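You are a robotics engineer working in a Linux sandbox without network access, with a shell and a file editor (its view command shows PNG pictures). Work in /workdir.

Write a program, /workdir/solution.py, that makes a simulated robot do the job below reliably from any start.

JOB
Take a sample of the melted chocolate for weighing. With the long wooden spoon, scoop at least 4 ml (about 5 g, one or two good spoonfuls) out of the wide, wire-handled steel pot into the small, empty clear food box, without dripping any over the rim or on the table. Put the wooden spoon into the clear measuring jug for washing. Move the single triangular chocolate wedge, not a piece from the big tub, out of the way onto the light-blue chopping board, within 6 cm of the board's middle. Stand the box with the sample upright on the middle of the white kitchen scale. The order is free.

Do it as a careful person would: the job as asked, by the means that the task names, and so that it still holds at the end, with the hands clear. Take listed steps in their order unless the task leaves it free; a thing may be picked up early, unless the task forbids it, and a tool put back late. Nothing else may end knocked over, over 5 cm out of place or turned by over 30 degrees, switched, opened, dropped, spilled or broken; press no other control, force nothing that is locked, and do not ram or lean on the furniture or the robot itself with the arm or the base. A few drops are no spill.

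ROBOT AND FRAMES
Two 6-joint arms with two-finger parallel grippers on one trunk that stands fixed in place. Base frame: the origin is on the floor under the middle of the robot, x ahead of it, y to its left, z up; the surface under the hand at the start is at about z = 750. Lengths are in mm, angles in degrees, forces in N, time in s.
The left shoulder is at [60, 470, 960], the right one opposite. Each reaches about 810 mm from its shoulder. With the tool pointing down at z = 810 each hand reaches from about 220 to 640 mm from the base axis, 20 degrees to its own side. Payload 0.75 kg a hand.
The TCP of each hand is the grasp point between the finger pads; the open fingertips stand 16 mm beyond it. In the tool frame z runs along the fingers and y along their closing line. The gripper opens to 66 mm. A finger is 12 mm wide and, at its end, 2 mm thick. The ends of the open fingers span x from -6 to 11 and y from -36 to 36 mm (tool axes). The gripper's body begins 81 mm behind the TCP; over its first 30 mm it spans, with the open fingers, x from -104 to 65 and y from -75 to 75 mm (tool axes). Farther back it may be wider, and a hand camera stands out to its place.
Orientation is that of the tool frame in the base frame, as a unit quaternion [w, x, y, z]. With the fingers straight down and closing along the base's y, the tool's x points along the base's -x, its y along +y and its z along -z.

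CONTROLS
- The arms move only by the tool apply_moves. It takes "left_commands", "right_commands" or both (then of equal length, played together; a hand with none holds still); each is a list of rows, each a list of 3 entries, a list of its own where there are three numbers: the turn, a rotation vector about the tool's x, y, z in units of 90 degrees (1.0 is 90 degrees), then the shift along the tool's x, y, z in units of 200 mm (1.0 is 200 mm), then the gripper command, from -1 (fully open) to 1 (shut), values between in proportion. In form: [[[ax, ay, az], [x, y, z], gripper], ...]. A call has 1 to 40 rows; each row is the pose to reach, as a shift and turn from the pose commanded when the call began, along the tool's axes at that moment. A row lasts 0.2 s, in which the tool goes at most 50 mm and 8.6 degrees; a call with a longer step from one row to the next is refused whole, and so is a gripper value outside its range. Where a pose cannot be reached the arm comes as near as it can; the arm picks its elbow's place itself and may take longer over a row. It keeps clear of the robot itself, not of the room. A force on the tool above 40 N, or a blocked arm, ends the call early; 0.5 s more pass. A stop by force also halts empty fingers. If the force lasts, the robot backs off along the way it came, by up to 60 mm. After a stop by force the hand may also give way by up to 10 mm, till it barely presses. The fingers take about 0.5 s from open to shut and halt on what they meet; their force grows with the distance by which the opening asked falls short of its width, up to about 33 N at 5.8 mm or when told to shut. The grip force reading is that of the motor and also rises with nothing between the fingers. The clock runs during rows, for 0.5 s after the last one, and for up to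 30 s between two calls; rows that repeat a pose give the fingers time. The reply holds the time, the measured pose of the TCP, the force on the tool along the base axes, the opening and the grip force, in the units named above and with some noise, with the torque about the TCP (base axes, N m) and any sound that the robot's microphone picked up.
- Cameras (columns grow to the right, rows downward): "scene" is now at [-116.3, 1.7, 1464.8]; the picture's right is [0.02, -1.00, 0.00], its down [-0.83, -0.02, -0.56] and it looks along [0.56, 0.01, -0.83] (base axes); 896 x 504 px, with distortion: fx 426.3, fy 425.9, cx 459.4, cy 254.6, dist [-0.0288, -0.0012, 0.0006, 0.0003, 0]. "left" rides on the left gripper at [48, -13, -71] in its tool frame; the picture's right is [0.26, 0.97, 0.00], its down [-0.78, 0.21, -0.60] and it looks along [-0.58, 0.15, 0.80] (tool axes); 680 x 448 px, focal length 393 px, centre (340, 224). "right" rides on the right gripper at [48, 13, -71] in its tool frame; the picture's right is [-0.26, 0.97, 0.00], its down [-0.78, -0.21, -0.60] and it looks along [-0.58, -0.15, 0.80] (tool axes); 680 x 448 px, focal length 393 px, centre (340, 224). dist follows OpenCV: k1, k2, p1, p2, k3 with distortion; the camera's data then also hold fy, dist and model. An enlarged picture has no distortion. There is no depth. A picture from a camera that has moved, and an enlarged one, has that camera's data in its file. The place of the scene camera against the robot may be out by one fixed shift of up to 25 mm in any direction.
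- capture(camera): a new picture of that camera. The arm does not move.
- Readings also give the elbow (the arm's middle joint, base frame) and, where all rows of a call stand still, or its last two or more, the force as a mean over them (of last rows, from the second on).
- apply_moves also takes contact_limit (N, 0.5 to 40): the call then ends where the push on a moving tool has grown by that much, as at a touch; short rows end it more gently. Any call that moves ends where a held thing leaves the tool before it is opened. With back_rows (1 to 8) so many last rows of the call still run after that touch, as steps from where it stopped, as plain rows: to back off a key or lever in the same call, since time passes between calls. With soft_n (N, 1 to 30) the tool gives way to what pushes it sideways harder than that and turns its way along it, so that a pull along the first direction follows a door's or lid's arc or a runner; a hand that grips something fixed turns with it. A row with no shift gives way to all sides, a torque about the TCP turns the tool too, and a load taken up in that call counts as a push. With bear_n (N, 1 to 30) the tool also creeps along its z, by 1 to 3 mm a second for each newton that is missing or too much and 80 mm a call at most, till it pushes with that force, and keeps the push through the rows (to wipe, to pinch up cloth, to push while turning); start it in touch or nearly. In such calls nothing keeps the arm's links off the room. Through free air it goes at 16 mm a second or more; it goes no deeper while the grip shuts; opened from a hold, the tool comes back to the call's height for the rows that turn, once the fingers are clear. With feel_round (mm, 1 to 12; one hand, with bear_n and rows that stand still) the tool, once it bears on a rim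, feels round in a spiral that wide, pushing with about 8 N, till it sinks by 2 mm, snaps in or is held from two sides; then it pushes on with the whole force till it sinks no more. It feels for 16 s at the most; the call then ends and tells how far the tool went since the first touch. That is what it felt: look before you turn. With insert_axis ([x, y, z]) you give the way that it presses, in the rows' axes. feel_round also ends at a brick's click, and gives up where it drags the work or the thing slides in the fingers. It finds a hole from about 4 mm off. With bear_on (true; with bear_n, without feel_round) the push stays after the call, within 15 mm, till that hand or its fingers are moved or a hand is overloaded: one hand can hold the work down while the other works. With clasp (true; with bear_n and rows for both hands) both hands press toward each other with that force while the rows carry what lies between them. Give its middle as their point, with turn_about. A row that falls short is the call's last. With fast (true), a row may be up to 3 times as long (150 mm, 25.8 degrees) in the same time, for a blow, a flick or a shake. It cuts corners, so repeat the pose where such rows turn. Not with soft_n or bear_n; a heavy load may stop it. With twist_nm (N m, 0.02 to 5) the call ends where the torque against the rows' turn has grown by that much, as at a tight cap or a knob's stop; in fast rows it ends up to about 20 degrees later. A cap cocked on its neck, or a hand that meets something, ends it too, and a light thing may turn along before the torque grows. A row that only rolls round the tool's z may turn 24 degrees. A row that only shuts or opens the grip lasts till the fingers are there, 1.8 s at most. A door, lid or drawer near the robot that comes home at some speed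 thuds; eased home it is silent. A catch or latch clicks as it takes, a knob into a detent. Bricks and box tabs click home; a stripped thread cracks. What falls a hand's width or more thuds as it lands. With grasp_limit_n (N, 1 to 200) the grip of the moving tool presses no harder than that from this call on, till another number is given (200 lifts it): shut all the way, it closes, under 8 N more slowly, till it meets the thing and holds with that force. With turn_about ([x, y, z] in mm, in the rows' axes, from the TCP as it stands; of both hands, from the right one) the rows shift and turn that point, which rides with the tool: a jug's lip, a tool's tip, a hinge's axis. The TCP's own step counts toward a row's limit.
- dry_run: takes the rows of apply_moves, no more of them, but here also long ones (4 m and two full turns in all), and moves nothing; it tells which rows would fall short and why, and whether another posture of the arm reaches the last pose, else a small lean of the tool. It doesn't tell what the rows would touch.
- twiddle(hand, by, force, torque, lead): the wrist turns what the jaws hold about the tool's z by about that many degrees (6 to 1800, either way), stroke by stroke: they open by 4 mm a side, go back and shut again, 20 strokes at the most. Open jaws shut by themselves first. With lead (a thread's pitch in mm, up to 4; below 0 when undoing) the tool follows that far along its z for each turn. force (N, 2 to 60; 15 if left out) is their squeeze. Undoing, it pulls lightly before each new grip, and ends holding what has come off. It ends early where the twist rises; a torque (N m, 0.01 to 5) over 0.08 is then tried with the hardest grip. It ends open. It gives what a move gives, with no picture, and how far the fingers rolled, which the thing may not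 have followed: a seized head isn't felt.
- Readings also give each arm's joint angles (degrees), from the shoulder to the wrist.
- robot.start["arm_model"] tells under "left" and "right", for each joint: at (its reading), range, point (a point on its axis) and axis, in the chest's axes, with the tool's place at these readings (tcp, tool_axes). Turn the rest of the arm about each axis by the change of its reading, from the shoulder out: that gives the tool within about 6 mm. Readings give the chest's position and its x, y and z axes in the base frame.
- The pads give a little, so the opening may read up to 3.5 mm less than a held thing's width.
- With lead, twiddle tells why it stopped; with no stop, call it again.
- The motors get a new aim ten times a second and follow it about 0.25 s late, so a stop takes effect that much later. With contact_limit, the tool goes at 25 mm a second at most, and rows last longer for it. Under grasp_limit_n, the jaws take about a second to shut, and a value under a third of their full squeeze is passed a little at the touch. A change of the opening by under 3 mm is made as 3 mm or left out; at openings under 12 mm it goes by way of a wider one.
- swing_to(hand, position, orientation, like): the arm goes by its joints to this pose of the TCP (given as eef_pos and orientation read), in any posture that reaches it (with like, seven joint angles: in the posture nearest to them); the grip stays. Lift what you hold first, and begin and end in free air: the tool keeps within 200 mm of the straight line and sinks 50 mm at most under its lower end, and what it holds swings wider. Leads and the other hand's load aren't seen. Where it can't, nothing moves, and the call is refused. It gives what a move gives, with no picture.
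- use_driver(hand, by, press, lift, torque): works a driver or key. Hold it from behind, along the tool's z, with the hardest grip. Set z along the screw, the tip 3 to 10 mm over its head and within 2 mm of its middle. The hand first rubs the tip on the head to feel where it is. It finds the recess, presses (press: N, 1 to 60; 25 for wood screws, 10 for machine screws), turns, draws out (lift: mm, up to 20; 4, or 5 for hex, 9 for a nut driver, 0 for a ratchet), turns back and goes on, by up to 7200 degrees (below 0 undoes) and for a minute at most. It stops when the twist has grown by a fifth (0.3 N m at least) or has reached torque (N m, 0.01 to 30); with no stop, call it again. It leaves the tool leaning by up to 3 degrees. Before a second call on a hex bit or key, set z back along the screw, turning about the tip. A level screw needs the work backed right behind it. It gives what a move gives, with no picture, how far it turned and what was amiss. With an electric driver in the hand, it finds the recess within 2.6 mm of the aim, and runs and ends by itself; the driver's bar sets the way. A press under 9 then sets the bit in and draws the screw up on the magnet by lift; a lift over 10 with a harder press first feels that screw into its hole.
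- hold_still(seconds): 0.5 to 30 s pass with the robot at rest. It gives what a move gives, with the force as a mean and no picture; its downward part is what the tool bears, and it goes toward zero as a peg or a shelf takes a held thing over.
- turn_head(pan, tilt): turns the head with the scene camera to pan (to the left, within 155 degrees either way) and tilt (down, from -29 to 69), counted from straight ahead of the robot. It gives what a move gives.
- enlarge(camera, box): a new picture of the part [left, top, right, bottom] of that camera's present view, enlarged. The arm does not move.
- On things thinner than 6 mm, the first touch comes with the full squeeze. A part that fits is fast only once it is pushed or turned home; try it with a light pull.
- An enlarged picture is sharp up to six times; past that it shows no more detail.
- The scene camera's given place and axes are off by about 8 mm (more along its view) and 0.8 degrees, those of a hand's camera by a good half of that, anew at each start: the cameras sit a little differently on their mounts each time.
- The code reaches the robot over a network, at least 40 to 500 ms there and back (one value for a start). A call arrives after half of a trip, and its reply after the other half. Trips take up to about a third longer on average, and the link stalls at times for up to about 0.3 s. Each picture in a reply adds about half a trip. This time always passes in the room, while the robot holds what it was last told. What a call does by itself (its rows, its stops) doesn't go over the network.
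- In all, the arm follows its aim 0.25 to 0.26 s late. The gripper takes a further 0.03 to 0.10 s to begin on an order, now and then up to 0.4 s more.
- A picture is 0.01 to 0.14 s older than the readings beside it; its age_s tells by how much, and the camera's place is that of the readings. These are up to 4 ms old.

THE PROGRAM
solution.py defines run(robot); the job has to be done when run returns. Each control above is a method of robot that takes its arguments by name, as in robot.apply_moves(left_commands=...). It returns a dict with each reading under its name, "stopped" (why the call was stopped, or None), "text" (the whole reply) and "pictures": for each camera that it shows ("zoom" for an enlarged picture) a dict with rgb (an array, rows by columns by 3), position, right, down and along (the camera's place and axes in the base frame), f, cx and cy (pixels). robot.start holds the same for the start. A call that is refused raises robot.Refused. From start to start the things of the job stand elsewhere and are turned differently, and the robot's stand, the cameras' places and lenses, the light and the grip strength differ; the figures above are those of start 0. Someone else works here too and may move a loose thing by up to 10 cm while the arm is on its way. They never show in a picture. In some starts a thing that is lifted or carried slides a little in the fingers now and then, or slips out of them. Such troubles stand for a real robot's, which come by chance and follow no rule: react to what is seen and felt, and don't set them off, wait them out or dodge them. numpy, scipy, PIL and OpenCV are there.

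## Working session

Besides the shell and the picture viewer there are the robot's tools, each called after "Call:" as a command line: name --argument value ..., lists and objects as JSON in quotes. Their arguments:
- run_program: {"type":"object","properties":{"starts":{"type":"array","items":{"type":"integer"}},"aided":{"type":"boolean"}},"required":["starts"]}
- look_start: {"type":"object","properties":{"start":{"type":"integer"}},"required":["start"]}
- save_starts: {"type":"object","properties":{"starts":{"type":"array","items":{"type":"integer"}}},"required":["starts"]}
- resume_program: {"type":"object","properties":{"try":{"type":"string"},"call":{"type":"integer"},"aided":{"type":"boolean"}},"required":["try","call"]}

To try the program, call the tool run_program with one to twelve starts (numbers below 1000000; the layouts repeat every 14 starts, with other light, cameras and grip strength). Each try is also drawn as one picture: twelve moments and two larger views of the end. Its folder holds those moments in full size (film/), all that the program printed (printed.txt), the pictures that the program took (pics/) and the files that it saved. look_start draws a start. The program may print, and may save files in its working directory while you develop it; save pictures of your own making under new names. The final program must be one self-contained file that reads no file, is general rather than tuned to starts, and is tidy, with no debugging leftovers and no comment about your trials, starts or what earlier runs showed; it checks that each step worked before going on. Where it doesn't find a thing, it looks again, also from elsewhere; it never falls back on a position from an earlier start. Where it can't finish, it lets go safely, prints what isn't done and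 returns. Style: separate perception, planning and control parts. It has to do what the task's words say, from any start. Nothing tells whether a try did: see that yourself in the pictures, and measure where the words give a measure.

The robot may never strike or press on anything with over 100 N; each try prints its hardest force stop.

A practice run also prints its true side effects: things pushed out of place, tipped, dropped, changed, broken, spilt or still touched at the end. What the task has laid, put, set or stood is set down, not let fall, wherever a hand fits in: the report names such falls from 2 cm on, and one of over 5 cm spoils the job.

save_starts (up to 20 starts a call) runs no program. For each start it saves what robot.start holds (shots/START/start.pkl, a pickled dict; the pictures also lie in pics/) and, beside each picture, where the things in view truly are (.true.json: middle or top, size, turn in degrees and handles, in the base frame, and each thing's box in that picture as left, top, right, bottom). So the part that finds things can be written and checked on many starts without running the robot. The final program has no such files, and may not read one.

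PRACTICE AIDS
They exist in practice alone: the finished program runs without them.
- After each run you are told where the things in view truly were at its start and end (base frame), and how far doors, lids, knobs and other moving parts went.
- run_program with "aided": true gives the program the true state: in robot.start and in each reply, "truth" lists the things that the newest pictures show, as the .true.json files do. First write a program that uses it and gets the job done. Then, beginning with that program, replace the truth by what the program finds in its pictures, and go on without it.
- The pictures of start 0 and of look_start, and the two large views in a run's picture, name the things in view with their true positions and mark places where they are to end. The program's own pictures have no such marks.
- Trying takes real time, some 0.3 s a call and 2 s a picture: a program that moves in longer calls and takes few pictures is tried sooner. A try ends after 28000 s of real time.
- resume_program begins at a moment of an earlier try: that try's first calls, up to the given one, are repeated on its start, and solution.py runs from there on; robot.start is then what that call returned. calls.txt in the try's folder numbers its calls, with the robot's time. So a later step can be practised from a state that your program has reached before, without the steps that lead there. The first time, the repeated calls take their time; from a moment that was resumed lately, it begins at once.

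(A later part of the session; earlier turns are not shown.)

```bash
cd /workdir; cat src/c_plan.py
```

```text
# ----------------------------------------------------------------------------------------------
# Planning: the arm's linkage, room around it, and the ways of the hand and the spoon
# ----------------------------------------------------------------------------------------------

UPPER_ARM, FOREARM, HAND, FINGERTIP, FULLY_OPEN = np.array([60.0, 0.0, 300.0]), 300.0, 199.7, 16.0, 66.0
WRIST_TO_TOOL = np.array([[0.0, 0.0, 1.0], [0.0, 1.0, 0.0], [-1.0, 0.0, 0.0]])
JOINTS_LOW = np.array([-175.0, -104.0, 2.0, -175.0, 8.0, -175.0])
JOINTS_HIGH = np.array([175.0, 70.0, 178.0, 175.0, 121.0, 175.0])
STAND_FRONT, STAND_TOP = 188.0, 835.0

HAND_BALLS = np.array(
    [(x, y, -96, 17) for x in (-21, 0, 21) for y in (-59, -30, 0, 30, 59)]
    + [(x, y, -96, 17) for x in (-55, -87) for y in (-12, 12)]
    + [(-80, 0, -128, 28), (48, 0, -88, 24), (0, 0, -135, 45), (0, 0, -190, 40)], float)
SPOON_BALLS = np.array(
    [(x, 0, SPOON_AXIS, 7) for x in range(-143, 70, 14)]
    + [(x, y, 8, 8) for x in (88, 107, 126) for y in (-13, 13)] + [(141, 0, 8, 8)], float)
LOAD_BALLS = {SPOON: SPOON_BALLS,
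              WEDGE: np.array([(x, y, 8, 8) for x, y in WEDGE_CORNERS], float),
              BOX: np.array([(x, y, 8, 8) for x in (-68, -23, 23, 68) for y in (-33, 33)], float)}


def stack(poses):
    return Pose(np.array([pose.at for pose in poses]), np.array([pose.axes for pose in poses]))


def through(poses, step, swing=4.0):
    """Poses along straight lines through the given ones, without the first."""
    out = []
    for first, last in zip(poses, poses[1:]):
        distance, angle = first.gap(last)
        count = int(np.ceil(max(distance / step, angle / swing, 1)))
        out += [first.toward(last, k / count) for k in range(1, count + 1)]
    return out


def carried(balls, pose):
    centres = pose.place(balls[:, :3])
    return np.concatenate([centres, np.broadcast_to(balls[:, 3:], centres.shape[:-1] + (1,))], -1)


class Linkage:
    """One arm with its elbow up and its wrist bent down. All methods take stacks.

    offsets is how far the joints truly stand from their readings, shift how far the shoulder from its place.
    """

    def __init__(self, side, offsets=0.0, shift=0.0):
        self.sign = 1.0 if side == "right" else -1.0
        self.offsets = offsets
        self.shoulder = np.array([60.0, -470.0 * self.sign, 960.0]) + shift
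        self.span = np.linalg.norm(UPPER_ARM) + FOREARM

    def bearing(self, point):
        return heading(point - self.shoulder)

    def links(self, joints):
        """Elbow, wrist and tool."""
        swing, lift, bend, twist, tilt, roll = np.moveaxis(joints + self.offsets, -1, 0)
        elbow = self.shoulder + attitude(self.sign * swing, lift) @ UPPER_ARM
        forearm = attitude(self.sign * swing, lift + bend - 90, self.sign * twist)
        wrist = elbow + FOREARM * forearm[..., 0]
        axes = forearm @ turn(1, tilt) @ turn(0, self.sign * roll) @ WRIST_TO_TOOL
        return elbow, wrist, Pose(wrist + HAND * axes[..., 2], axes)

    def tool(self, joints):
        return self.links(joints)[2]

    def joints(self, tool):
        x, y, z = np.moveaxis(tool.at - HAND * tool.axes[..., 2] - self.shoulder, -1, 0)
        swing, out, upper = np.degrees(np.arctan2(y, x)), np.hypot(x, y), np.linalg.norm(UPPER_ARM)
        far = np.hypot(out, z)
        rise = np.arctan2(z, out) + np.arccos(np.clip((upper ** 2 + far ** 2 - FOREARM ** 2) / (2 * upper * far), -1, 1))
        lift = np.degrees(np.arctan2(UPPER_ARM[2], UPPER_ARM[0]) - rise)
        dip = np.degrees(np.arctan2(upper * np.sin(rise) - z, out - upper * np.cos(rise)))
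        hand = np.swapaxes(attitude(swing, dip), -1, -2) @ tool.axes @ WRIST_TO_TOOL.T
        twist = np.degrees(np.arctan2(hand[..., 1, 0], -hand[..., 2, 0]))
        tilt = np.degrees(np.arccos(np.clip(hand[..., 0, 0], -1, 1)))
        roll = np.degrees(np.arctan2(hand[..., 0, 1], hand[..., 0, 2]))
        joints = [self.sign * swing, lift, dip + 90 - lift, self.sign * twist, tilt, self.sign * roll]
        return np.stack(joints, -1) - self.offsets

    def leeway(self, tools):
        """The least margin along a path, to the joints' ends in degrees or to full stretch in half mm."""
        joints = self.joints(tools)
        if len(joints) > 1 and np.abs(np.diff(joints, axis=0)).max() > 100:
            return -50.0
        stretch = self.span - np.linalg.norm(tools.at - HAND * tools.axes[..., 2] - self.shoulder, axis=-1).max()
        return float(min((joints - JOINTS_LOW).min(), (JOINTS_HIGH - joints).min(), stretch / 2))

    def balls(self, joints):
        """Balls (x, y, z, radius) that enclose the arm and the hand without its fingers."""
        elbow, wrist, tool = self.links(joints)
        parts = np.linspace(0, 1, 9)[:, None]
        arm = np.concatenate([self.shoulder + parts * (elbow - self.shoulder)[..., None, :],
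                              elbow[..., None, :] + parts * (wrist - elbow)[..., None, :]], -2)[..., 3:, :]
        arm = np.concatenate([arm, np.full(arm.shape[:-1] + (1,), 40.0)], -1)
        return np.concatenate([arm, carried(HAND_BALLS, tool)], -2)


def finger_balls(width):
    return np.array([(0, side * (width / 2 + out), z, radius) for side in (-1, 1)
                     for out, z, radius in ((2, 9, 7), (4, -6, 9), (7, -24, 12), (11, -45, 16), (13, -68, 18))], float)


def clearance(balls, things):
    """The least gap between the balls and the things (a pose for each shape) or the robot's stand."""
    balls = balls.reshape(-1, 4)

    def gap(beside, above):
        outside = np.hypot(np.maximum(beside, 0), np.maximum(above, 0))
        return (outside + np.minimum(np.maximum(beside, above), 0) - balls[:, 3]).min()

    gaps = [gap(balls[:, 0] - STAND_FRONT, balls[:, 2] - STAND_TOP)]
    for thing, pose in things.items():
        local = pose.inverse().place(balls[:, :3])
        for middle, length, width, radius, height in thing.solids:
            over = np.abs(local[:, :2] - [middle, 0]) - [length / 2 - radius, width / 2 - radius]
            beside = np.linalg.norm(np.maximum(over, 0), axis=1) + np.minimum(over.max(1), 0) - radius
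            gaps.append(gap(beside, local[:, 2] - height))
    return float(min(gaps))


def without(things, *left_out):
    return {thing: pose for thing, pose in things.items() if thing not in left_out}


def strain(linkage, tools, things, width, load=None):
    """How near a path of the tool comes to the arm's limits and to things: 0 is at ease, inf won't do.

    load is the balls of what is held, in the tool's frame.
    """
    tools = stack(tools)
    leeway = linkage.leeway(tools)
    if leeway < 2:
        return np.inf
    body = linkage.balls(linkage.joints(tools))
    small = finger_balls(width) if load is None else np.vstack([finger_balls(width), load])
    room = min(clearance(body, things), clearance(carried(small, tools), things) + 8,
               (body[..., 2] - body[..., 3]).min() - TABLE)
    return np.inf if room < 2 else (max(0.0, 16 - leeway) ** 2 + max(0.0, 26 - room) ** 2) / 10


def easiest(options, cost, what):
    """The option of least cost."""
    options = list(options)
    costs = [cost(option) for option in options]
    if not np.isfinite(min(costs, default=np.inf)):
        raise Trouble(f"no free way to {what}")
    return options[int(np.argmin(costs))]


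def joint_way(linkage, first, last):
    """Tool poses from one pose to another with all joints turning evenly."""
    ends = linkage.joints(stack([first, last]))
    tools = linkage.tool(np.linspace(ends[0], ends[1], 25))
    poses = [Pose(at, axes) for at, axes in zip(tools.at, tools.axes)]
    lengths = np.array([a.gap(b) for a, b in zip(poses, poses[1:])]).max(0) * 24
    tools = linkage.tool(np.linspace(ends[0], ends[1], 2 + int(max(lengths[0] / 28, lengths[1] / 5))))
    return [Pose(at, axes) for at, axes in zip(tools.at[1:], tools.axes[1:])]


def free_way(linkage, first, last, things, width, load=None):
    """A way through free air: up as far as is needed, across, and down."""
    def way(height):
        over = [pose.moved(UP * max(0.0, height - pose.at[2])) for pose in (first, last)]
        return (through([first, over[0]], 20), joint_way(linkage, *over), through([over[1], last], 20))

    def cost(height):
        rising, across, sinking = way(height)
        if min(linkage.leeway(stack(rising)), linkage.leeway(stack(sinking))) < 0:
            return np.inf
        return strain(linkage, across, things, width, load) + (height - lowest) / 20

    lowest = min(first.at[2], last.at[2])
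    return sum(way(easiest(lowest + np.arange(0, 200, 20.0), cost, "move the hand")), [])


def pinch(point, yaw, lean=0.0, side_lean=0.0):
    """The tool with its fingertips at the point, closing across the yaw and leaning along it."""
    axes = attitude(yaw, 0.0, side_lean) @ turn(1, -lean) @ FINGERS_DOWN
    return Pose(np.asarray(point, float) - FINGERTIP * axes[:, 2], axes)


def backed(tool, distance):
    """The tool drawn back along its fingers."""
    return tool.moved(-distance * tool.axes[:, 2])


@dataclass(frozen=True, eq=False)
class Grasp:
    """A way to hold a thing: the tool in the thing's frame, and how much less it is liked than the best."""
    tool: Pose
    opening: float
    widths: tuple
    grounded: bool
    dislike: float


def wedge_grasps():
    """Grips on a corner and the side across from it; the fingers lean so that they cannot miss the corner."""
    grasps = []
    for k, dislike in ((2, 0), (1, 3)):
        corner, first, last = np.roll(WEDGE_CORNERS, -k, axis=0)
        along = unit(last - first)
        middle = (corner + first + along * ((corner - first) @ along)) / 2
        for way in (along, -along):
            grasps += [Grasp(pinch((*(middle + way * 8 * np.tan(np.radians(lean))), 6), heading(way), lean),
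                             FULLY_OPEN, (25, 60), False, dislike + abs(abs(lean) - 28) / 4 + (lean < 0))
                       for lean in (-28, -18, 18, 28)]
    return grasps


def box_grasps():
    walls = [((0, side * 42), 0, 0) for side in (-1, 1)] + [((side * 78, 0), 90, 6) for side in (-1, 1)]
    return [Grasp(pinch((*spot, BOX_RIM - 30), yaw + flip, lean), 40, (1.1, 12), False, dislike + lean / 10)
            for spot, yaw, dislike in walls for flip in (0, 180) for lean in (0, 12)]


def spoon_grasp(back, lean, side_lean, dislike, flip=0):
    """A grip on the spoon's handle, that far back from its tip."""
    point = (SPOON_TIP - back, SPOON_AXIS * np.tan(np.radians(side_lean)) * (-1 if flip else 1), 0)
    return Grasp(pinch(point, flip, lean, side_lean), 44, (7, 15), True, dislike + side_lean ** 2 / 25)


def scooping_grasps():
    return [spoon_grasp(back, lean, side, abs(back - 192) / 8 + abs(lean - 8) / 5)
            for back in (176, 192, 208) for lean in (0, 8, 16) for side in (-10, 0, 10)]


def shifting_grasps():
    return [spoon_grasp(back, lean, side, abs(back - 130) / 50 + abs(lean) / 10 + flip / 60, flip)
            for back in (100, 130, 240, 260, 280) for lean in (-15, 0, 15) for side in (-10, 0, 10) for flip in (0, 180)]


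def grasp_strain(linkage, grasp, pose, things):
    tool = pose @ grasp.tool
    way = [backed(tool, distance) for distance in (90, 50, 25, 0)] + [tool.moved(UP * 45)]
    return grasp.dislike + strain(linkage, way, things, grasp.opening)


def spoon_shift(linkage, spoon, things):
    """For a spoon that lies hemmed in: a grip to shift it by, and a place near by with room to take it."""
    def place_cost(place):
        way = stack(through([spoon, place], 15.0, 6.0))
        if clearance(carried(SPOON_BALLS, way), things) < min(4.0, clearance(carried(SPOON_BALLS, spoon), things)):
            return np.inf
        return grasp_strain(linkage, usual, place, things) + spoon.gap(place)[0] / 15 + spoon.gap(place)[1] / 8

    def cost(option):
        grasp, place = option
        return costs[place] + sum(grasp_strain(linkage, grasp, pose, things) for pose in (spoon, place))

    usual = min(scooping_grasps(), key=lambda grasp: grasp.dislike)
    places = [spoon @ standing(ahead, aside, yaw, 0.0)
              for ahead in (-30, 0, 30) for aside in range(-90, 91, 15) for yaw in (-24, -12, 0, 12, 24)]
    costs = {place: place_cost(place) for place in places}
    grasps = sorted(shifting_grasps(), key=lambda grasp: grasp_strain(linkage, grasp, spoon, things))[:10]
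    return easiest([(grasp, place) for grasp in grasps for place in sorted(places, key=costs.get)[:8]], cost, "free the spoon")


def spoon_by(spot, point, yaw, pitch=0.0, roll=0.0):
    """The spoon with the spot of its axis (x in its frame) at the point."""
    axes = attitude(yaw, pitch, roll)
    return Pose(np.asarray(point, float) - axes @ [spot, 0.0, SPOON_AXIS], axes)


def tip_way(vessel, yaw, stations):
    """Spoon poses at a vessel from stations: the tip's lead over the middle, its height, the pitch."""
    return [spoon_by(SPOON_TIP, vessel.at + attitude(yaw) @ [lead, 0, height], yaw, pitch)
            for lead, height, pitch in stations]


CARRY_PITCH = -2.0
ABOVE_POT = (36, 108, CARRY_PITCH)
DIP = ((33, 88, 18), (30, 72, 36), (30, 42, 36), (31, 9, 36))
SCOOP = ((38, 22, 29), (41, 35, 21), (42, 47, 14), (42, 60, 7), (42, 74, 3))
OVER_POT = (42, 92, CARRY_PITCH)
POUR = ((CARRY_PITCH, 0), (8, 28), (15, 55), (22, 80))
INTO_JUG = ((40, JUG_RIM + 40, CARRY_PITCH), (25, JUG_RIM + 28, 30), (5, JUG_RIM + 20, 66),
            (10, JUG_RIM - 55, 66), (24, 12, 66))


def spoon_strain(linkage, in_hand, poses, things, vessel):
    """The strain of a way of the spoon at a vessel, which the spoon but not the hand may come close to."""
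    tools = [pose @ in_hand.inverse() for pose in poses]
    return (strain(linkage, tools, things, 12.0)
            + strain(linkage, tools, without(things, vessel), 12.0, carried(SPOON_BALLS, in_hand)))


def scoop_options(linkage, in_hand, things):
    """The cost of scooping at each of some yaws."""
    pot = things[POT]
    bearing = linkage.bearing(pot.at)
    return {bearing + turned: abs(turned + 10) / 10 + spoon_strain(
        linkage, in_hand, tip_way(pot, bearing + turned, (ABOVE_POT, *DIP, *SCOOP, OVER_POT)), things, POT)
        for turned in range(-40, 41, 10)}


def pour_way(box, yaw, side):
    """Spoon poses from level over the box to tipped to one side."""
    over = box.at + attitude(yaw) @ [0, 11 * side, BOX_RIM + 36]
    return [spoon_by(SPOON_BOWL + 12, over, yaw, pitch, side * roll) for pitch, roll in POUR]


def level_way(first, last, step=14.0):
    """Spoon poses that bring its bowl straight from one place to another, keeping it level."""
    def by_bowl(pose):
        return Pose(pose.point(SPOON_BOWL, 0, SPOON_AXIS), pose.axes)

    offset = Pose(-np.array([SPOON_BOWL, 0, SPOON_AXIS]), np.eye(3))
    return [pose @ offset for pose in through([by_bowl(first), by_bowl(last)], step, 3.0)]


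def camera_aimed(side, place, target, roll):
    """The tool pose that puts a hand's camera at the place, looking at the target."""
    sign = 1 if side == "right" else -1
    mount = np.array([[-0.26 * sign, 0.97, 0], [-0.78, -0.21 * sign, -0.6], [-0.58, -0.15 * sign, 0.8]]).T
    mount = Pose(np.array([48.0, 13.0 * sign, -71.0]), Rotation.from_matrix(mount).as_matrix())
    along = unit(target - place)
    right = unit(np.cross(along, UP))
    return Pose(place, np.stack([right, np.cross(along, right), along], 1) @ turn(2, roll)) @ mount.inverse()


def outlook(linkage, side, place, target, things):
    """The easiest tool pose from which a hand's camera looks at the target."""
    return easiest([camera_aimed(side, place, target, roll) for roll in range(-180, 180, 15)],
                   lambda tool: strain(linkage, [tool], things, FULLY_OPEN) + tool.axes[2, 2], "look from there")
```

```bash
cd /workdir; cat src/d_control.py
```

```text
# ----------------------------------------------------------------------------------------------
# Control: the arms and the cameras
# ----------------------------------------------------------------------------------------------

# How far the soft joints rest from their aim after turning up and after turning down.
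JOINT_LAG = np.array([[-0.25, -0.05, -0.28, -0.37, -0.35, -0.22], [0.25, 1.75, 0.85, 0.28, 0.28, 0.27]])


class Belief:
    """Where a hand and what it holds truly are in the scene camera's frame.

    A Kalman filter over the joints' offsets, the shift of the arm, and the shift and turn of the held thing in the hand.
    """

    UNKNOWN = np.array([1.2, 0.8, 0.8, 2.5, 2.5, 3.0, 12, 12, 3, 0, 0, 0, 0, 0, 0])
    DRIFT = np.array([0.1, 0.1, 0.15, 0.5, 0.5, 0.5, 1, 1, 0.7, 0.5, 0.1, 0.3, 0.5, 0.6, 0.2])
    NEW_HOLD = np.array([0, 0, 0, 0.5, 0.5, 0.5, 4, 4, 2, 6, 1, 3, 3, 5, 1.5])
    SLIP = np.array([0, 0, 0, 0, 0, 0, 0, 0, 0, 10, 0.5, 4, 6, 12, 1.5])

    def __init__(self, side):
        self.side = side
        self.state = np.zeros(15)
        self.cover = np.diag(self.UNKNOWN ** 2)
        self.first_hold = LEVEL

    def linkage(self, state=None):
        state = self.state if state is None else state
        return Linkage(self.side, state[:6], state[6:9])

    def in_hand(self, state=None):
        state = self.state if state is None else state
        return swivel(10.0 * UP, state[9:]) @ self.first_hold

    def loosen(self, spread):
        self.cover = self.cover + np.diag(spread ** 2)

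    def take_hold(self, in_hand):
        self.first_hold = in_hand
        self.state[9:] = self.cover[9:] = self.cover[:, 9:] = 0
        self.loosen(self.NEW_HOLD)

    def observe(self, joints, miss, noise):
        """Takes in an observation; miss(tool, in_hand) tells by how much a belief misses it."""
        def missed(state):
            return np.atleast_1d(miss(self.linkage(state).tool(joints), self.in_hand(state)))

        self.loosen(self.DRIFT)
        state = self.state
        for k in range(3):
            base = missed(state)
            slope = np.stack([missed(state + step) - base for step in 0.01 * np.eye(15)], 1) / 0.01
            doubt = np.linalg.inv(slope @ self.cover @ slope.T + np.diag(np.square(noise)))
            if k == 0 and base @ doubt @ base > 14 + 1.5 * len(base):
                self.loosen(self.SLIP)
                continue
            gain = self.cover @ slope.T @ doubt
            state = self.state - gain @ (base - slope @ (state - self.state))
        self.state, self.cover = state, self.cover - gain @ slope @ self.cover


class Arm:
    """Moves one hand to poses in the scene camera's frame, making up for the joints' lag."""

    def __init__(self, robot, side):
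        self.robot, self.side = robot, side
        self.nominal, self.belief = Linkage(side), Belief(side)
        self.read(robot.start)
        self.aim = self.reading
        self.aim_known = True
        self.lag = JOINT_LAG.copy()
        self.opening = FULLY_OPEN
        self.held = None
        self.grasp = None

    def read(self, reply):
        w, x, y, z = reply[self.side + "_orientation"]
        self.reading = Pose(np.array(reply[self.side + "_eef_pos"], float), Rotation.from_quat([x, y, z, w]).as_matrix())
        self.joints = self.nominal.joints(self.reading)
        self.width = float(reply[self.side + "_gripper_width"])

    @property
    def linkage(self):
        return self.belief.linkage()

    @property
    def tool(self):
        return self.linkage.tool(self.joints)

    @property
    def in_hand(self):
        return self.belief.in_hand()

    @property
    def load(self):
        """The balls of the held thing in the tool's frame."""
        return carried(LOAD_BALLS[self.held], self.in_hand) if self.held else None

    def observe(self, miss, noise):
        self.belief.observe(self.joints, miss, noise)

    def balls(self):
        """The balls of the arm and the hand where they are now."""
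        return np.vstack([self.linkage.balls(self.joints), carried(finger_balls(self.width), self.tool)])

    def send(self, aims, **options):
        grip = 1 - 2 * self.opening / FULLY_OPEN
        steps = [self.aim.inverse() @ aim for aim in aims]
        rows = [[(to_rotvec(step.axes) / 90).tolist(), (step.at / 200).tolist(), float(grip)] for step in steps]
        reply = self.robot.apply_moves(**{self.side + "_commands": rows}, **options)
        self.read(reply)
        self.aim = aims[-1]
        if reply["stopped"] or "out of reach" in reply["text"]:
            self.forget_aim()
            raise Trouble(f"the {self.side} arm was stopped: {reply['stopped'] or 'out of reach'}")
        return reply

    def forget_aim(self):
        self.aim = self.nominal.tool(self.joints - self.lag.mean(0))
        self.aim_known = False

    def follow(self, tools):
        """Goes through the tool poses, a row for each."""
        wanted = self.linkage.joints(stack(tools))
        for first in range(0, len(wanted), 30):
            self.follow_joints(wanted[first:first + 30])
        if self.tool.gap(tools[-1])[0] > 30:
            self.forget_aim()
            raise Trouble(f"the {self.side} arm did not get to its place")

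    def follow_joints(self, wanted):
        lag = self.joints - self.nominal.joints(self.aim)
        before, way, aims = self.joints, np.zeros(6), [self.aim]
        for joints in wanted:
            step = joints - before
            lag = lag + np.clip(np.abs(step) / 0.15, 0, 1) * (np.where(step > 0, *self.lag) - lag)
            way = np.where(np.abs(step) > 0.15, np.sign(step), way)
            before = joints
            aims += through([aims[-1], self.nominal.tool(joints - lag)], 48.0, 8.3)
        for first in range(1, len(aims), 40):
            self.send(aims[first:first + 40])
        missed = np.clip(self.joints - before, -1.5, 1.5)
        self.lag += missed * (0.3 * (way != 0) + 0.3 * np.array([way > 0, way < 0]))

    def reach(self, tool, step=20.0, within=2.5):
        """Goes straight to the pose and corrects what is left."""
        for _ in range(3):
            self.follow(through([self.tool, tool], step))
            if self.tool.gap(tool)[0] < within:
                break

    def renew_aim(self):
        """Gives the arm a known aim again; only in free air."""
        if not self.aim_known:
            x, y, z, w = Rotation.from_matrix(self.aim.axes).as_quat()
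            self.read(self.robot.swing_to(hand=self.side, position=self.aim.at.tolist(), orientation=[w, x, y, z],
                                          like=np.insert(self.joints, 2, 0.0).tolist()))
            self.aim_known = True

    def travel(self, tool, things):
        self.follow(free_way(self.linkage, self.tool, tool, things, self.width, self.load))
        self.renew_aim()

    def wait(self, seconds):
        self.send([self.aim] * min(40, max(1, int(seconds / 0.2))))

    def set_opening(self, opening):
        if abs(opening - self.opening) > 1 or opening == 0:
            self.opening = opening
            self.wait(0.8)

    def touch_down(self, farthest):
        """Creeps along the fingers until they, or what they hold, bear lightly on something."""
        start = self.reading
        for _ in range(2 + int(farthest / 5)):
            before = self.reading
            self.send([self.aim] * 6, bear_n=3)
            self.forget_aim()
            if (self.reading.at - before.at) @ before.axes[:, 2] < 1.5:
                return
            if start.gap(self.reading)[0] > farthest:
                break
        raise Trouble(f"the {self.side} hand found nothing to bear on")

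    def ease_off(self):
        """Rises until the fingertips have just left what they bore on."""
        start = self.reading.at[2]
        for rise in (6.0,) + (1.6,) * 10:
            self.send([self.aim.moved(UP * rise)])
            if self.reading.at[2] > start + 0.6:
                break
        self.forget_aim()

    def holds(self):
        return self.held is not None and self.grasp.widths[0] <= self.width <= self.grasp.widths[1]

    def check_hold(self):
        if not self.holds():
            raise Trouble(f"the {self.held.name} is not in the {self.side} hand")


def corners(centre, reach, height):
    """The corners of a block that stands on the table."""
    return np.array([(centre[0] + x * reach[0], centre[1] + y * reach[1], TABLE + z)
                     for x in (-1, 1) for y in (-1, 1) for z in (0, height)])


class Eyes:
    """Takes the pictures, and puts their cameras into the scene camera's frame."""

    def __init__(self, robot, arms):
        self.robot, self.arms = robot, arms
        self.fix = self.side_fix = LEVEL
        self.whole = self.side = None

    def face_table(self):
        self.robot.turn_head(pan=0.0, tilt=55.0)
        self.whole = View(self.robot.capture(camera="scene")["pictures"]["scene"], self.fix)

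    def level_camera(self, parts):
        """Takes the error out of the scene camera's height, by how large the scale looks."""
        for centre, reach in parts:
            sighting = search(self.area(centre, np.add(reach, 30)), SCALE, centre, reach, {}, slack=12.0)
            if sighting.score >= SCALE.least_score:
                lift = UP * (TABLE - sighting.pose.at[2])
                self.fix = self.fix.moved(lift)
                self.whole.camera = self.whole.camera.moved(lift)
                return

    def enlarged(self, camera, whole, points):
        """An enlarged picture that shows all the points, given a whole view of that camera."""
        pixels = whole.project(np.asarray(points, float))
        limit = np.array(whole.rgb.shape[1::-1]) - 1
        low = np.clip(pixels.min(0), 0, limit - 60)
        high = np.clip(pixels.max(0), low + 60, limit)
        return self.robot.enlarge(camera=camera, box=[int(value) for value in (*low, *high)])["pictures"]["zoom"]

    def close_up(self, points):
        view = View(self.enlarged("scene", self.whole, points), self.fix)
        for arm in self.arms:
            view.hide(arm.balls(), 4.0)
        return view

    def area(self, centre, reach, height=90.0):
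        return self.close_up(corners(centre, reach, height))

    def from_hand(self, arm):
        view = View(self.robot.capture(camera=arm.side)["pictures"][arm.side], arm.tool @ arm.reading.inverse())
        view.hide(carried(finger_balls(arm.width), arm.tool), 1.0)
        return view

    def from_hand_among(self, arm, things, spread=(14, 14, 6), blur=14.0):
        """A picture of a hand's camera, whose place is corrected by the things in it, and that correction."""
        view = self.from_hand(arm)
        error = camera_error(view, arm.tool.at, all_edges(things), (*spread, 3, 3, 3), blur)[0] if things else LEVEL
        view.camera = error @ view.camera
        return view, error

    def set_up_side(self, things, nearest):
        """Finds out where the left hand's camera looks from, by the things and most exactly by one of them."""
        arm = self.arms[0]
        self.side, error = self.from_hand_among(arm, things)
        self.side_fix = error @ arm.tool @ arm.reading.inverse()
        pieces = placed(nearest.edges, things[nearest])
        view = self.from_side(pieces.reshape(-1, 3))
        error, score = camera_error(view, things[nearest].at, pieces, (2, 2, 2, 0.2, 0.2, 0.2), 14.0)
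        self.side_fix = error @ self.side_fix
        if score < 0.7 * nearest.least_score:
            raise Trouble(f"the {nearest.name} is not to be seen from the side")

    def from_side(self, points):
        view = View(self.enlarged("left", self.side, points), self.side_fix)
        view.hide(carried(finger_balls(self.arms[0].width), self.side_fix @ self.arms[0].reading), 0.0)
        view.hide(self.arms[1].balls(), 0.0)
        return view
```

```bash
cd /workdir; cat src/e_job.py
```

```text
# ----------------------------------------------------------------------------------------------
# The job
# ----------------------------------------------------------------------------------------------

TABLE_PARTS = (((450, 200), (260, 220)), ((430, -200), (260, 240)))
SIDE_POST = np.array([215.0, 275.0, 965.0])
VESSELS = (POT, BOX, JUG)
PAN_MIDDLE = 18.0
ENOUGH_PUDDLE = 1750.0  # square mm; melted chocolate lies about 3.5 mm deep


class Scene:
    """Keeps track of where the things stand."""

    def __init__(self, robot):
        self.left, self.right = self.arms = Arm(robot, "left"), Arm(robot, "right")
        self.eyes = Eyes(robot, self.arms)
        self.things = {}
        self.last_seen = {}
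        self.side_post = None

    def note(self, thing, pose):
        self.things[thing] = pose
        self.last_seen[thing] = pose.at

    def park(self, arm):
        """Takes a hand out of the scene camera's sight."""
        place = Pose(arm.linkage.shoulder + [240, -10 * arm.linkage.sign, 120], FINGERS_DOWN)
        if arm.tool.gap(place)[0] > 40:
            arm.travel(place, self.things)

    def is_watching(self):
        return self.side_post is not None and max(self.left.reading.gap(self.side_post)) < 1.0

    def watch_from_side(self):
        """Posts the left hand where its camera sees the pot and the box from the side."""
        if not self.is_watching():
            arm, target = self.left, (self.place(POT).at + self.place(BOX).at) / 2 + 105 * UP
            arm.set_opening(FULLY_OPEN)
            arm.travel(outlook(arm.linkage, arm.side, SIDE_POST, target, self.things), self.things)
            self.check_still([POT, BOX])
            self.eyes.set_up_side(without(self.things, WEDGE), POT)
            self.side_post = arm.reading

    def table_views(self):
        return [(self.eyes.area(centre, np.add(reach, 30)), centre, reach) for centre, reach in TABLE_PARTS]

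    def spot(self, thing, views):
        """Notes the thing's place if one of the views (each with the middle and reach to search) shows it."""
        best = max((search(view, thing, centre, reach, self.things) for view, centre, reach in views),
                   key=lambda sighting: sighting.score)
        if best.score >= thing.least_score:
            self.note(thing, best.pose)
        return best.score >= thing.least_score

    def survey(self):
        """Looks over the whole table."""
        for arm in self.arms:
            if not arm.held and not (arm is self.left and self.is_watching()):
                self.park(arm)
        if not self.things:
            self.eyes.face_table()
            self.eyes.level_camera(TABLE_PARTS)
        views = self.table_views()
        for thing in (SCALE, BOARD, BOX, POT, JUG, SPOON, WEDGE):
            if thing not in (self.left.held, self.right.held):
                self.spot(thing, views)

    def outlooks(self, thing):
        """Views in which to look for a thing: near its last place, over the table, and from above with each hand."""
        if thing in self.last_seen:
            centre = self.last_seen[thing]
            yield [(self.eyes.area(centre, [STRAY + 0.7 * thing.radius] * 2), centre, (STRAY, STRAY))]
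        for arm in self.arms:
            if not arm.held:
                self.park(arm)
        yield self.table_views()
        for arm, (centre, reach) in zip(self.arms, TABLE_PARTS):
            if not arm.held:
                target = np.array([*centre, TABLE])
                place = target + [-60, -110 * arm.linkage.sign, 380]
                arm.set_opening(FULLY_OPEN)
                arm.travel(outlook(arm.linkage, arm.side, place, target, self.things), self.things)
                view, _ = self.eyes.from_hand_among(arm, without(self.things, thing))
                self.park(arm)
                yield [(view, centre, reach)]

    def find(self, thing):
        if not any(self.spot(thing, views) for views in self.outlooks(thing)):
            raise Trouble(f"the {thing.name} is not to be seen")
        return self.things[thing]

    def place(self, thing):
        return self.things.get(thing) or self.find(thing)

    def check_still(self, things, view=None, within=5.0):
        """Makes sure that none of the things has been moved, as far as they show."""
        things = [thing for thing in things if thing in self.things]
        view = view or self.eyes.close_up(
            np.vstack([corners(self.things[thing].at, [90 + 0.6 * thing.radius] * 2, 80) for thing in things]))
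        for arm in self.arms:
            if arm.held:
                view.hide(carried(arm.load, arm.tool), 8.0)
        for thing in things:
            old, new = self.things[thing], track(view, thing, self.things, within)
            if new is not old and (new is not None or within < 10):
                self.note(thing, new or old)
                raise Trouble(f"the {thing.name} has been moved")

    def align(self, arm, thing, grasp, spread, blur):
        """Finds the hand's true place against the thing, with the hand's camera, and returns its view."""
        view, error = self.eyes.from_hand_among(arm, self.things, spread, blur)
        pose = self.things[thing]
        rest, score = camera_error(view, pose.at, placed(thing.edges, pose), (2, 2, 1, 0.2, 0.2, 1), 8.0)
        view.camera, error = rest @ view.camera, rest @ error
        if score < 0.55 * thing.least_score:
            raise Trouble(f"the {thing.name} is not under the hand")
        spot = Pose((pose @ grasp.tool).at, pose.axes)
        from_tool = (error @ arm.tool).inverse() @ spot
        arm.observe(lambda tool, _: spot.miss(tool @ from_tool), (1.2, 1.2, 6, 1.2, 1.2, 1.2))
        return view


class Handler:
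    """Takes things up and sets them down with one arm."""

    def __init__(self, scene, arm):
        self.scene, self.arm, self.things = scene, arm, scene.things
        self.taken_from = None

    def approach(self, thing, grasp):
        """Brings the open hand just short of its grip, in stages, looking at each."""
        arm, scene, tool = self.arm, self.scene, self.things[thing] @ grasp.tool
        near = [other for other, pose in self.things.items()
                if other is thing or other in VESSELS and np.linalg.norm(pose.at - tool.at) < 280]
        distances = (165, 85) if thing is SPOON else (95,)
        arm.set_opening(FULLY_OPEN)
        arm.travel(backed(tool, distances[0]).moved(20 * tool.axes[:, 0]), self.things)
        for distance in distances:
            first = distance == distances[0]
            if not first:
                arm.set_opening(grasp.opening)
                arm.reach(backed(tool, distance), 12.0, 8.0)
            scene.check_still(near)
            view = scene.align(arm, thing, grasp, (14, 14, 4) if first else (6, 6, 3), 14.0)
            if thing is SPOON:
                scene.check_still([JUG], view, 20.0)
        arm.reach(backed(tool, 48), 10.0, 5.0)
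        scene.align(arm, thing, grasp, (5, 5, 3), 10.0)
        arm.set_opening(grasp.opening)

    def take(self, thing, grasp):
        self.approach(thing, grasp)
        arm, tool = self.arm, self.things[thing] @ grasp.tool
        arm.reach(backed(tool, 30), 8.0, 2.5)
        if grasp.grounded:
            arm.reach(backed(tool, 7 + abs(tool.axes[2, 1]) * grasp.opening / 2), 6.0, 5.0)
            arm.set_opening(24)
            arm.touch_down(25)
            arm.observe(lambda hand, _: hand.at[2] - tool.at[2] - 1.5, [1.0])
            arm.ease_off()
        else:
            arm.reach(tool, 6.0, 4.0)
        arm.set_opening(0)
        arm.held, arm.grasp = thing, grasp
        arm.belief.take_hold(grasp.tool.moved(UP * (arm.tool.at[2] - tool.at[2])).inverse())
        self.taken_from = self.things.pop(thing)
        arm.check_hold()

    def set_down(self, target):
        arm, tool = self.arm, target @ self.arm.in_hand.inverse()
        arm.reach(tool.moved(UP * 12), 8.0, 3.0)
        arm.check_hold()
        arm.reach(tool.moved(-UP), 4.0, 8.0)
        self.scene.note(arm.held, target)
        arm.held = None
        arm.set_opening(arm.grasp.opening)
        arm.reach(backed(arm.tool, 70), 12.0, 10.0)

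    def put(self, target, support=None):
        """Carries the held thing, just high enough, to its place on the support."""
        arm, height = self.arm, max(self.taken_from.at[2], target.at[2]) + 22
        arm.reach(arm.tool.moved(UP * max(0.0, height - (arm.tool @ arm.in_hand).at[2])), 8.0, 8.0)
        arm.check_hold()
        over = target.moved(UP * (height - target.at[2]))
        arm.travel(over @ arm.in_hand.inverse(), without(self.things, support, SCALE))
        arm.check_hold()
        if support:
            self.scene.check_still([support])
        self.set_down(target)

    def get_clear(self):
        """After a trouble: notes a lost thing, and draws the hand or the spoon back from what is near."""
        arm = self.arm
        if arm.held:
            arm.wait(0.6)
        if arm.held and not arm.holds():
            self.scene.last_seen[arm.held] = (arm.tool @ arm.in_hand).at
            arm.held = None
        if arm.held is SPOON:
            tip = (arm.tool @ arm.in_hand).point(SPOON_TIP, 0, 0)
            in_jug = JUG in self.things and np.linalg.norm((tip - self.things[JUG].at)[:2]) < 90
            rise = TABLE + (JUG_RIM if in_jug else BOX_RIM) + 15 - tip[2]
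            if rise > 0:
                arm.reach(arm.tool.moved(UP * rise), 10.0, 15.0)
        elif not arm.held and arm.tool.at[2] < 880:
            arm.set_opening(max(arm.opening, arm.grasp.opening if arm.grasp else 0))
            arm.reach(backed(arm.tool, 70), 10.0, 15.0)

    def put_back(self):
        if self.arm.held:
            self.put(self.taken_from)

    def let_go(self):
        """Sets the held thing down where it is."""
        if self.arm.held:
            pose = self.arm.tool @ self.arm.in_hand
            self.set_down(standing(*pose.at[:2], pose.yaw, floor_under(pose.at, self.things)))


class Porter(Handler):
    """The left arm's work: the wedge and the box."""

    def wedge_is_placed(self):
        if self.arm.held:
            return False
        self.scene.park(self.arm)
        board, wedge = self.scene.find(BOARD), self.scene.find(WEDGE)
        return wedge.at[2] == TABLE + BOARD_TOP and np.linalg.norm((wedge.at - board.at)[:2]) < 42

    def move_wedge(self):
        arm, board = self.arm, self.scene.place(BOARD).at
        start = self.taken_from if arm.held else self.things[WEDGE]
        others = without(self.things, WEDGE, SCALE, BOARD)
        spot = board + 12 * unit((arm.linkage.shoulder - board) * [1, 1, 0])
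        places = [standing(*spot[:2], yaw, TABLE + BOARD_TOP) for yaw in range(0, 360, 15)]

        def place_cost(place, tool):
            return (strain(arm.linkage, [place @ tool, backed(place @ tool, 70)], others, FULLY_OPEN)
                    + abs(wrap(place.yaw - start.yaw)) / 45)

        if not arm.held:
            self.take(WEDGE, easiest(wedge_grasps(), lambda grasp: grasp_strain(arm.linkage, grasp, start, others)
                                     + min(place_cost(place, grasp.tool) for place in places), "take the wedge"))
        self.put(easiest(places, lambda place: place_cost(place, arm.in_hand.inverse()), "the board"), BOARD)

    def box_is_placed(self):
        if self.arm.held:
            return False
        self.scene.park(self.arm)
        scale, box = self.scene.find(SCALE), self.scene.find(BOX)
        return np.linalg.norm(box.at - scale.point(PAN_MIDDLE, 0, SCALE_TOP)) < 16

    def weigh_box(self):
        arm, scale = self.arm, self.things[SCALE]
        start = self.taken_from if arm.held else self.things[BOX]
        place = scale @ standing(PAN_MIDDLE, 0, 180 * round(wrap(start.yaw - scale.yaw) / 180), SCALE_TOP)
        others = without(self.things, BOX, SCALE)
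        if not arm.held:
            self.take(BOX, easiest(box_grasps(), lambda grasp: sum(
                grasp_strain(arm.linkage, grasp, pose, others) for pose in (start, place)), "take the box"))
        self.put(place, SCALE)


class Sampler(Handler):
    """The right arm's work: the spoon."""

    def __init__(self, scene, arm):
        super().__init__(scene, arm)
        self.loaded = False
        self.puddle = 0.0
        self.lean_bearing = None

    def spoon(self):
        return self.arm.tool @ self.arm.in_hand

    def guide(self, poses, step):
        """Leads the held spoon through the poses."""
        way = sum((level_way(first, last, step) for first, last in zip([self.spoon()] + poses, poses)), [])
        self.arm.follow([pose @ self.arm.in_hand.inverse() for pose in way])
        self.arm.check_hold()

    def look_at_spoon(self, *vessels):
        """Finds the held spoon from above and from the side, and makes sure that the vessels are in place."""
        arm, eyes, spoon = self.arm, self.scene.eyes, self.spoon()
        ends = spoon.place([[SPOON_TIP, 0, 0], [-SPOON_TIP, 0, 0]])
        points = np.vstack([ends + margin for margin in np.vstack([np.eye(3), -np.eye(3)]) * 40])
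        around = [corners(self.things[vessel].at, [vessel.solids[0][1] / 2 + 25] * 2, 60) for vessel in vessels]
        views = [eyes.close_up(np.vstack([points, *around])), eyes.from_side(points)]
        for spread in ((6, 6, 6, 4, 4, 3), (14, 12, 12, 8, 18, 5)):
            sightings = [held_spoon(view, spoon, arm.tool.at, spread) for view in views]
            if all(seen.score > 0.8 or seen.seen < 0.4 for seen in sightings):
                break
        gauges = sum((spoon_gauges(view, seen.pose) for view, seen in zip(views, sightings) if seen.score > 0.7), [])
        if not gauges:
            raise Trouble("the spoon is not to be seen in the hand")
        arm.observe(lambda tool, in_hand: [gauge(tool @ in_hand) for gauge, _ in gauges], [noise for _, noise in gauges])
        self.scene.check_still(vessels, views[0])

    def take_spoon(self):
        arm, fit = self.arm, []
        self.loaded, self.lean_bearing = False, None
        for _ in range(3):
            self.scene.park(arm)
            spoon, others = self.scene.find(SPOON), without(self.things, SPOON)
            costs = {grasp: grasp_strain(arm.linkage, grasp, spoon, others) for grasp in scooping_grasps()}
            fit = [grasp for grasp in sorted(costs, key=costs.get)[:8] if costs[grasp] < 30]
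            if fit:
                break
            grasp, place = spoon_shift(arm.linkage, spoon, others)
            self.take(SPOON, grasp)
            arm.reach(arm.tool.moved(UP * 10), 4.0, 8.0)
            self.set_down(place)
        self.take(SPOON, easiest(fit, lambda grasp: costs[grasp] + min(
            scoop_options(arm.linkage, grasp.tool.inverse(), others).values()), "take the spoon"))
        arm.reach(arm.tool.moved(UP * 150), 12.0, 8.0)
        arm.renew_aim()
        arm.check_hold()

    def go_over_pot(self):
        """Brings the spoon level over the pot and returns the yaw for scooping."""
        costs = scoop_options(self.arm.linkage, self.arm.in_hand, self.things)
        yaw = easiest(costs, costs.get, "the pot")
        above = tip_way(self.things[POT], yaw, [ABOVE_POT])[0]
        self.guide([above.moved(UP * max(0.0, self.spoon().at[2] - above.at[2] - 20))], 18.0)
        return yaw

    def scoop(self):
        pot, yaw = self.things[POT], self.go_over_pot()
        self.look_at_spoon(POT, JUG)
        self.guide(tip_way(pot, yaw, DIP[:2]), 12.0)
        self.look_at_spoon(POT)
        self.guide(tip_way(pot, yaw, DIP[1:]), 7.0)
        if self.spoon().point(SPOON_TIP, 0, SPOON_AXIS)[2] > TABLE + DIP[-1][1] + 2.5:
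            self.guide(tip_way(pot, yaw, DIP[-1:]), 7.0)
        self.guide(tip_way(pot, yaw, SCOOP), 5.0)
        self.look_at_spoon(POT)
        self.guide(tip_way(pot, yaw, SCOOP[-1:]), 5.0)
        self.arm.wait(4.0)
        self.guide(tip_way(pot, yaw, [OVER_POT]), 6.0)
        self.loaded = True

    def pour(self):
        self.look_at_spoon(POT, BOX)
        arm, box = self.arm, self.things[BOX]
        bearing = arm.linkage.bearing(box.at)
        yaw, side = easiest([(bearing + turned, side) for turned in range(-40, 41, 10) for side in (-1, 1)],
                            lambda way: spoon_strain(arm.linkage, arm.in_hand, pour_way(box, *way), self.things, BOX)
                            + abs(way[0] - bearing) / 10, "the box")
        way = pour_way(box, yaw, side)
        self.guide(way[:1], 12.0)
        self.look_at_spoon(BOX)
        self.loaded = False
        self.guide(way, 8.0)
        arm.wait(5.0)
        self.guide(way[-2::-1], 8.0)
        self.look_at_spoon(BOX, POT)

    def has_sample(self):
        return self.puddle >= ENOUGH_PUDDLE

    def add_spoonful(self):
        for vessel in VESSELS:
            self.scene.place(vessel)
        self.scene.watch_from_side()
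        if not self.arm.held:
            self.take_spoon()
            self.scene.watch_from_side()
        if not self.loaded:
            self.scoop()
        self.pour()
        self.go_over_pot()
        box = self.things[BOX]
        self.puddle = puddle_area(self.scene.eyes.area(box.at, (100, 100), BOX_RIM), box)

    def spoon_is_in_jug(self):
        if self.arm.held or self.lean_bearing is None:
            return False
        self.scene.park(self.arm)
        jug = self.things[JUG]
        view = self.scene.eyes.close_up(np.vstack([corners(jug.at, (70, 70), 0), corners(jug.at, (140, 140), 270)[1::2]]))
        return leaning_spoon_score(view, jug, self.lean_bearing) > 0.75

    def spoon_to_jug(self):
        arm = self.arm
        if not arm.held:
            self.take_spoon()
        self.scene.place(JUG)
        self.scene.watch_from_side()
        self.scene.check_still([JUG])
        jug, start = self.things[JUG], self.spoon()

        def way(yaw):
            into = tip_way(jug, yaw, INTO_JUG)
            high = start.moved(UP * (into[0].at[2] - start.at[2]))
            return [high] + level_way(high, into[0], 40.0) + into

        yaw = easiest(np.arange(-180, 180, 10.0), lambda yaw: abs(wrap(yaw - start.yaw)) / 100
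                      + spoon_strain(arm.linkage, arm.in_hand, way(yaw), self.things, JUG), "the jug")
        poses = way(yaw)
        self.guide(poses[:-4], 18.0)
        self.look_at_spoon(JUG)
        self.guide(poses[-4:-2], 12.0)
        self.look_at_spoon(JUG)
        self.lean_bearing = yaw + 180
        self.guide(poses[-3:], 9.0)
        arm.held = None
        arm.set_opening(36)
        arm.reach(backed(arm.tool, 60), 10.0, 10.0)
        arm.reach(arm.tool.moved(UP * 60), 15.0, 10.0)


class Job:
    """Runs the steps, each until it is seen to be done."""

    def __init__(self, robot):
        self.troubles = (Trouble, robot.Refused)
        self.scene = Scene(robot)
        self.porter, self.sampler = Porter(self.scene, self.scene.left), Sampler(self.scene, self.scene.right)

    def attempt(self, action):
        """The action's result, or False after a trouble, from which it recovers."""
        try:
            return action()
        except self.troubles as trouble:
            print(f"Trouble: {trouble}")
            self.recover()
            return False

    def recover(self):
        for action in (self.porter.get_clear, self.sampler.get_clear, self.scene.survey):
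            try:
                action()
            except self.troubles as trouble:
                print(f"Trouble: {trouble}")

    def achieve(self, is_done, act, tries):
        def step(last):
            if is_done():
                return True
            if not last:
                act()
            return False

        return any(self.attempt(lambda: step(count == tries)) for count in range(tries + 1))

    def free_hand(self, handler):
        for action in (handler.put_back, handler.let_go, lambda: self.scene.park(handler.arm)):
            self.attempt(action)

    def run(self):
        """Returns what is not done."""
        porter, sampler = self.porter, self.sampler
        self.attempt(self.scene.survey)
        for thing in (SCALE, BOARD, *VESSELS):
            self.attempt(lambda: self.scene.place(thing))
        self.achieve(porter.wedge_is_placed, porter.move_wedge, 5)
        self.free_hand(porter)
        done = {"4 ml of chocolate in the box": self.achieve(sampler.has_sample, sampler.add_spoonful, 8),
                "the spoon in the jug": self.achieve(sampler.spoon_is_in_jug, sampler.spoon_to_jug, 5)}
        self.free_hand(sampler)
        for goal, is_done, act in (("the wedge on the board", porter.wedge_is_placed, porter.move_wedge),
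                                   ("the box on the scale", porter.box_is_placed, porter.weigh_box)):
            done[goal] = self.achieve(is_done, act, 5)
            self.free_hand(porter)
        return [goal for goal in done if not done[goal]]


def run(robot):
    undone = Job(robot).run()
    print("Not done: " + ", ".join(undone) if undone else "The job is done.")
```

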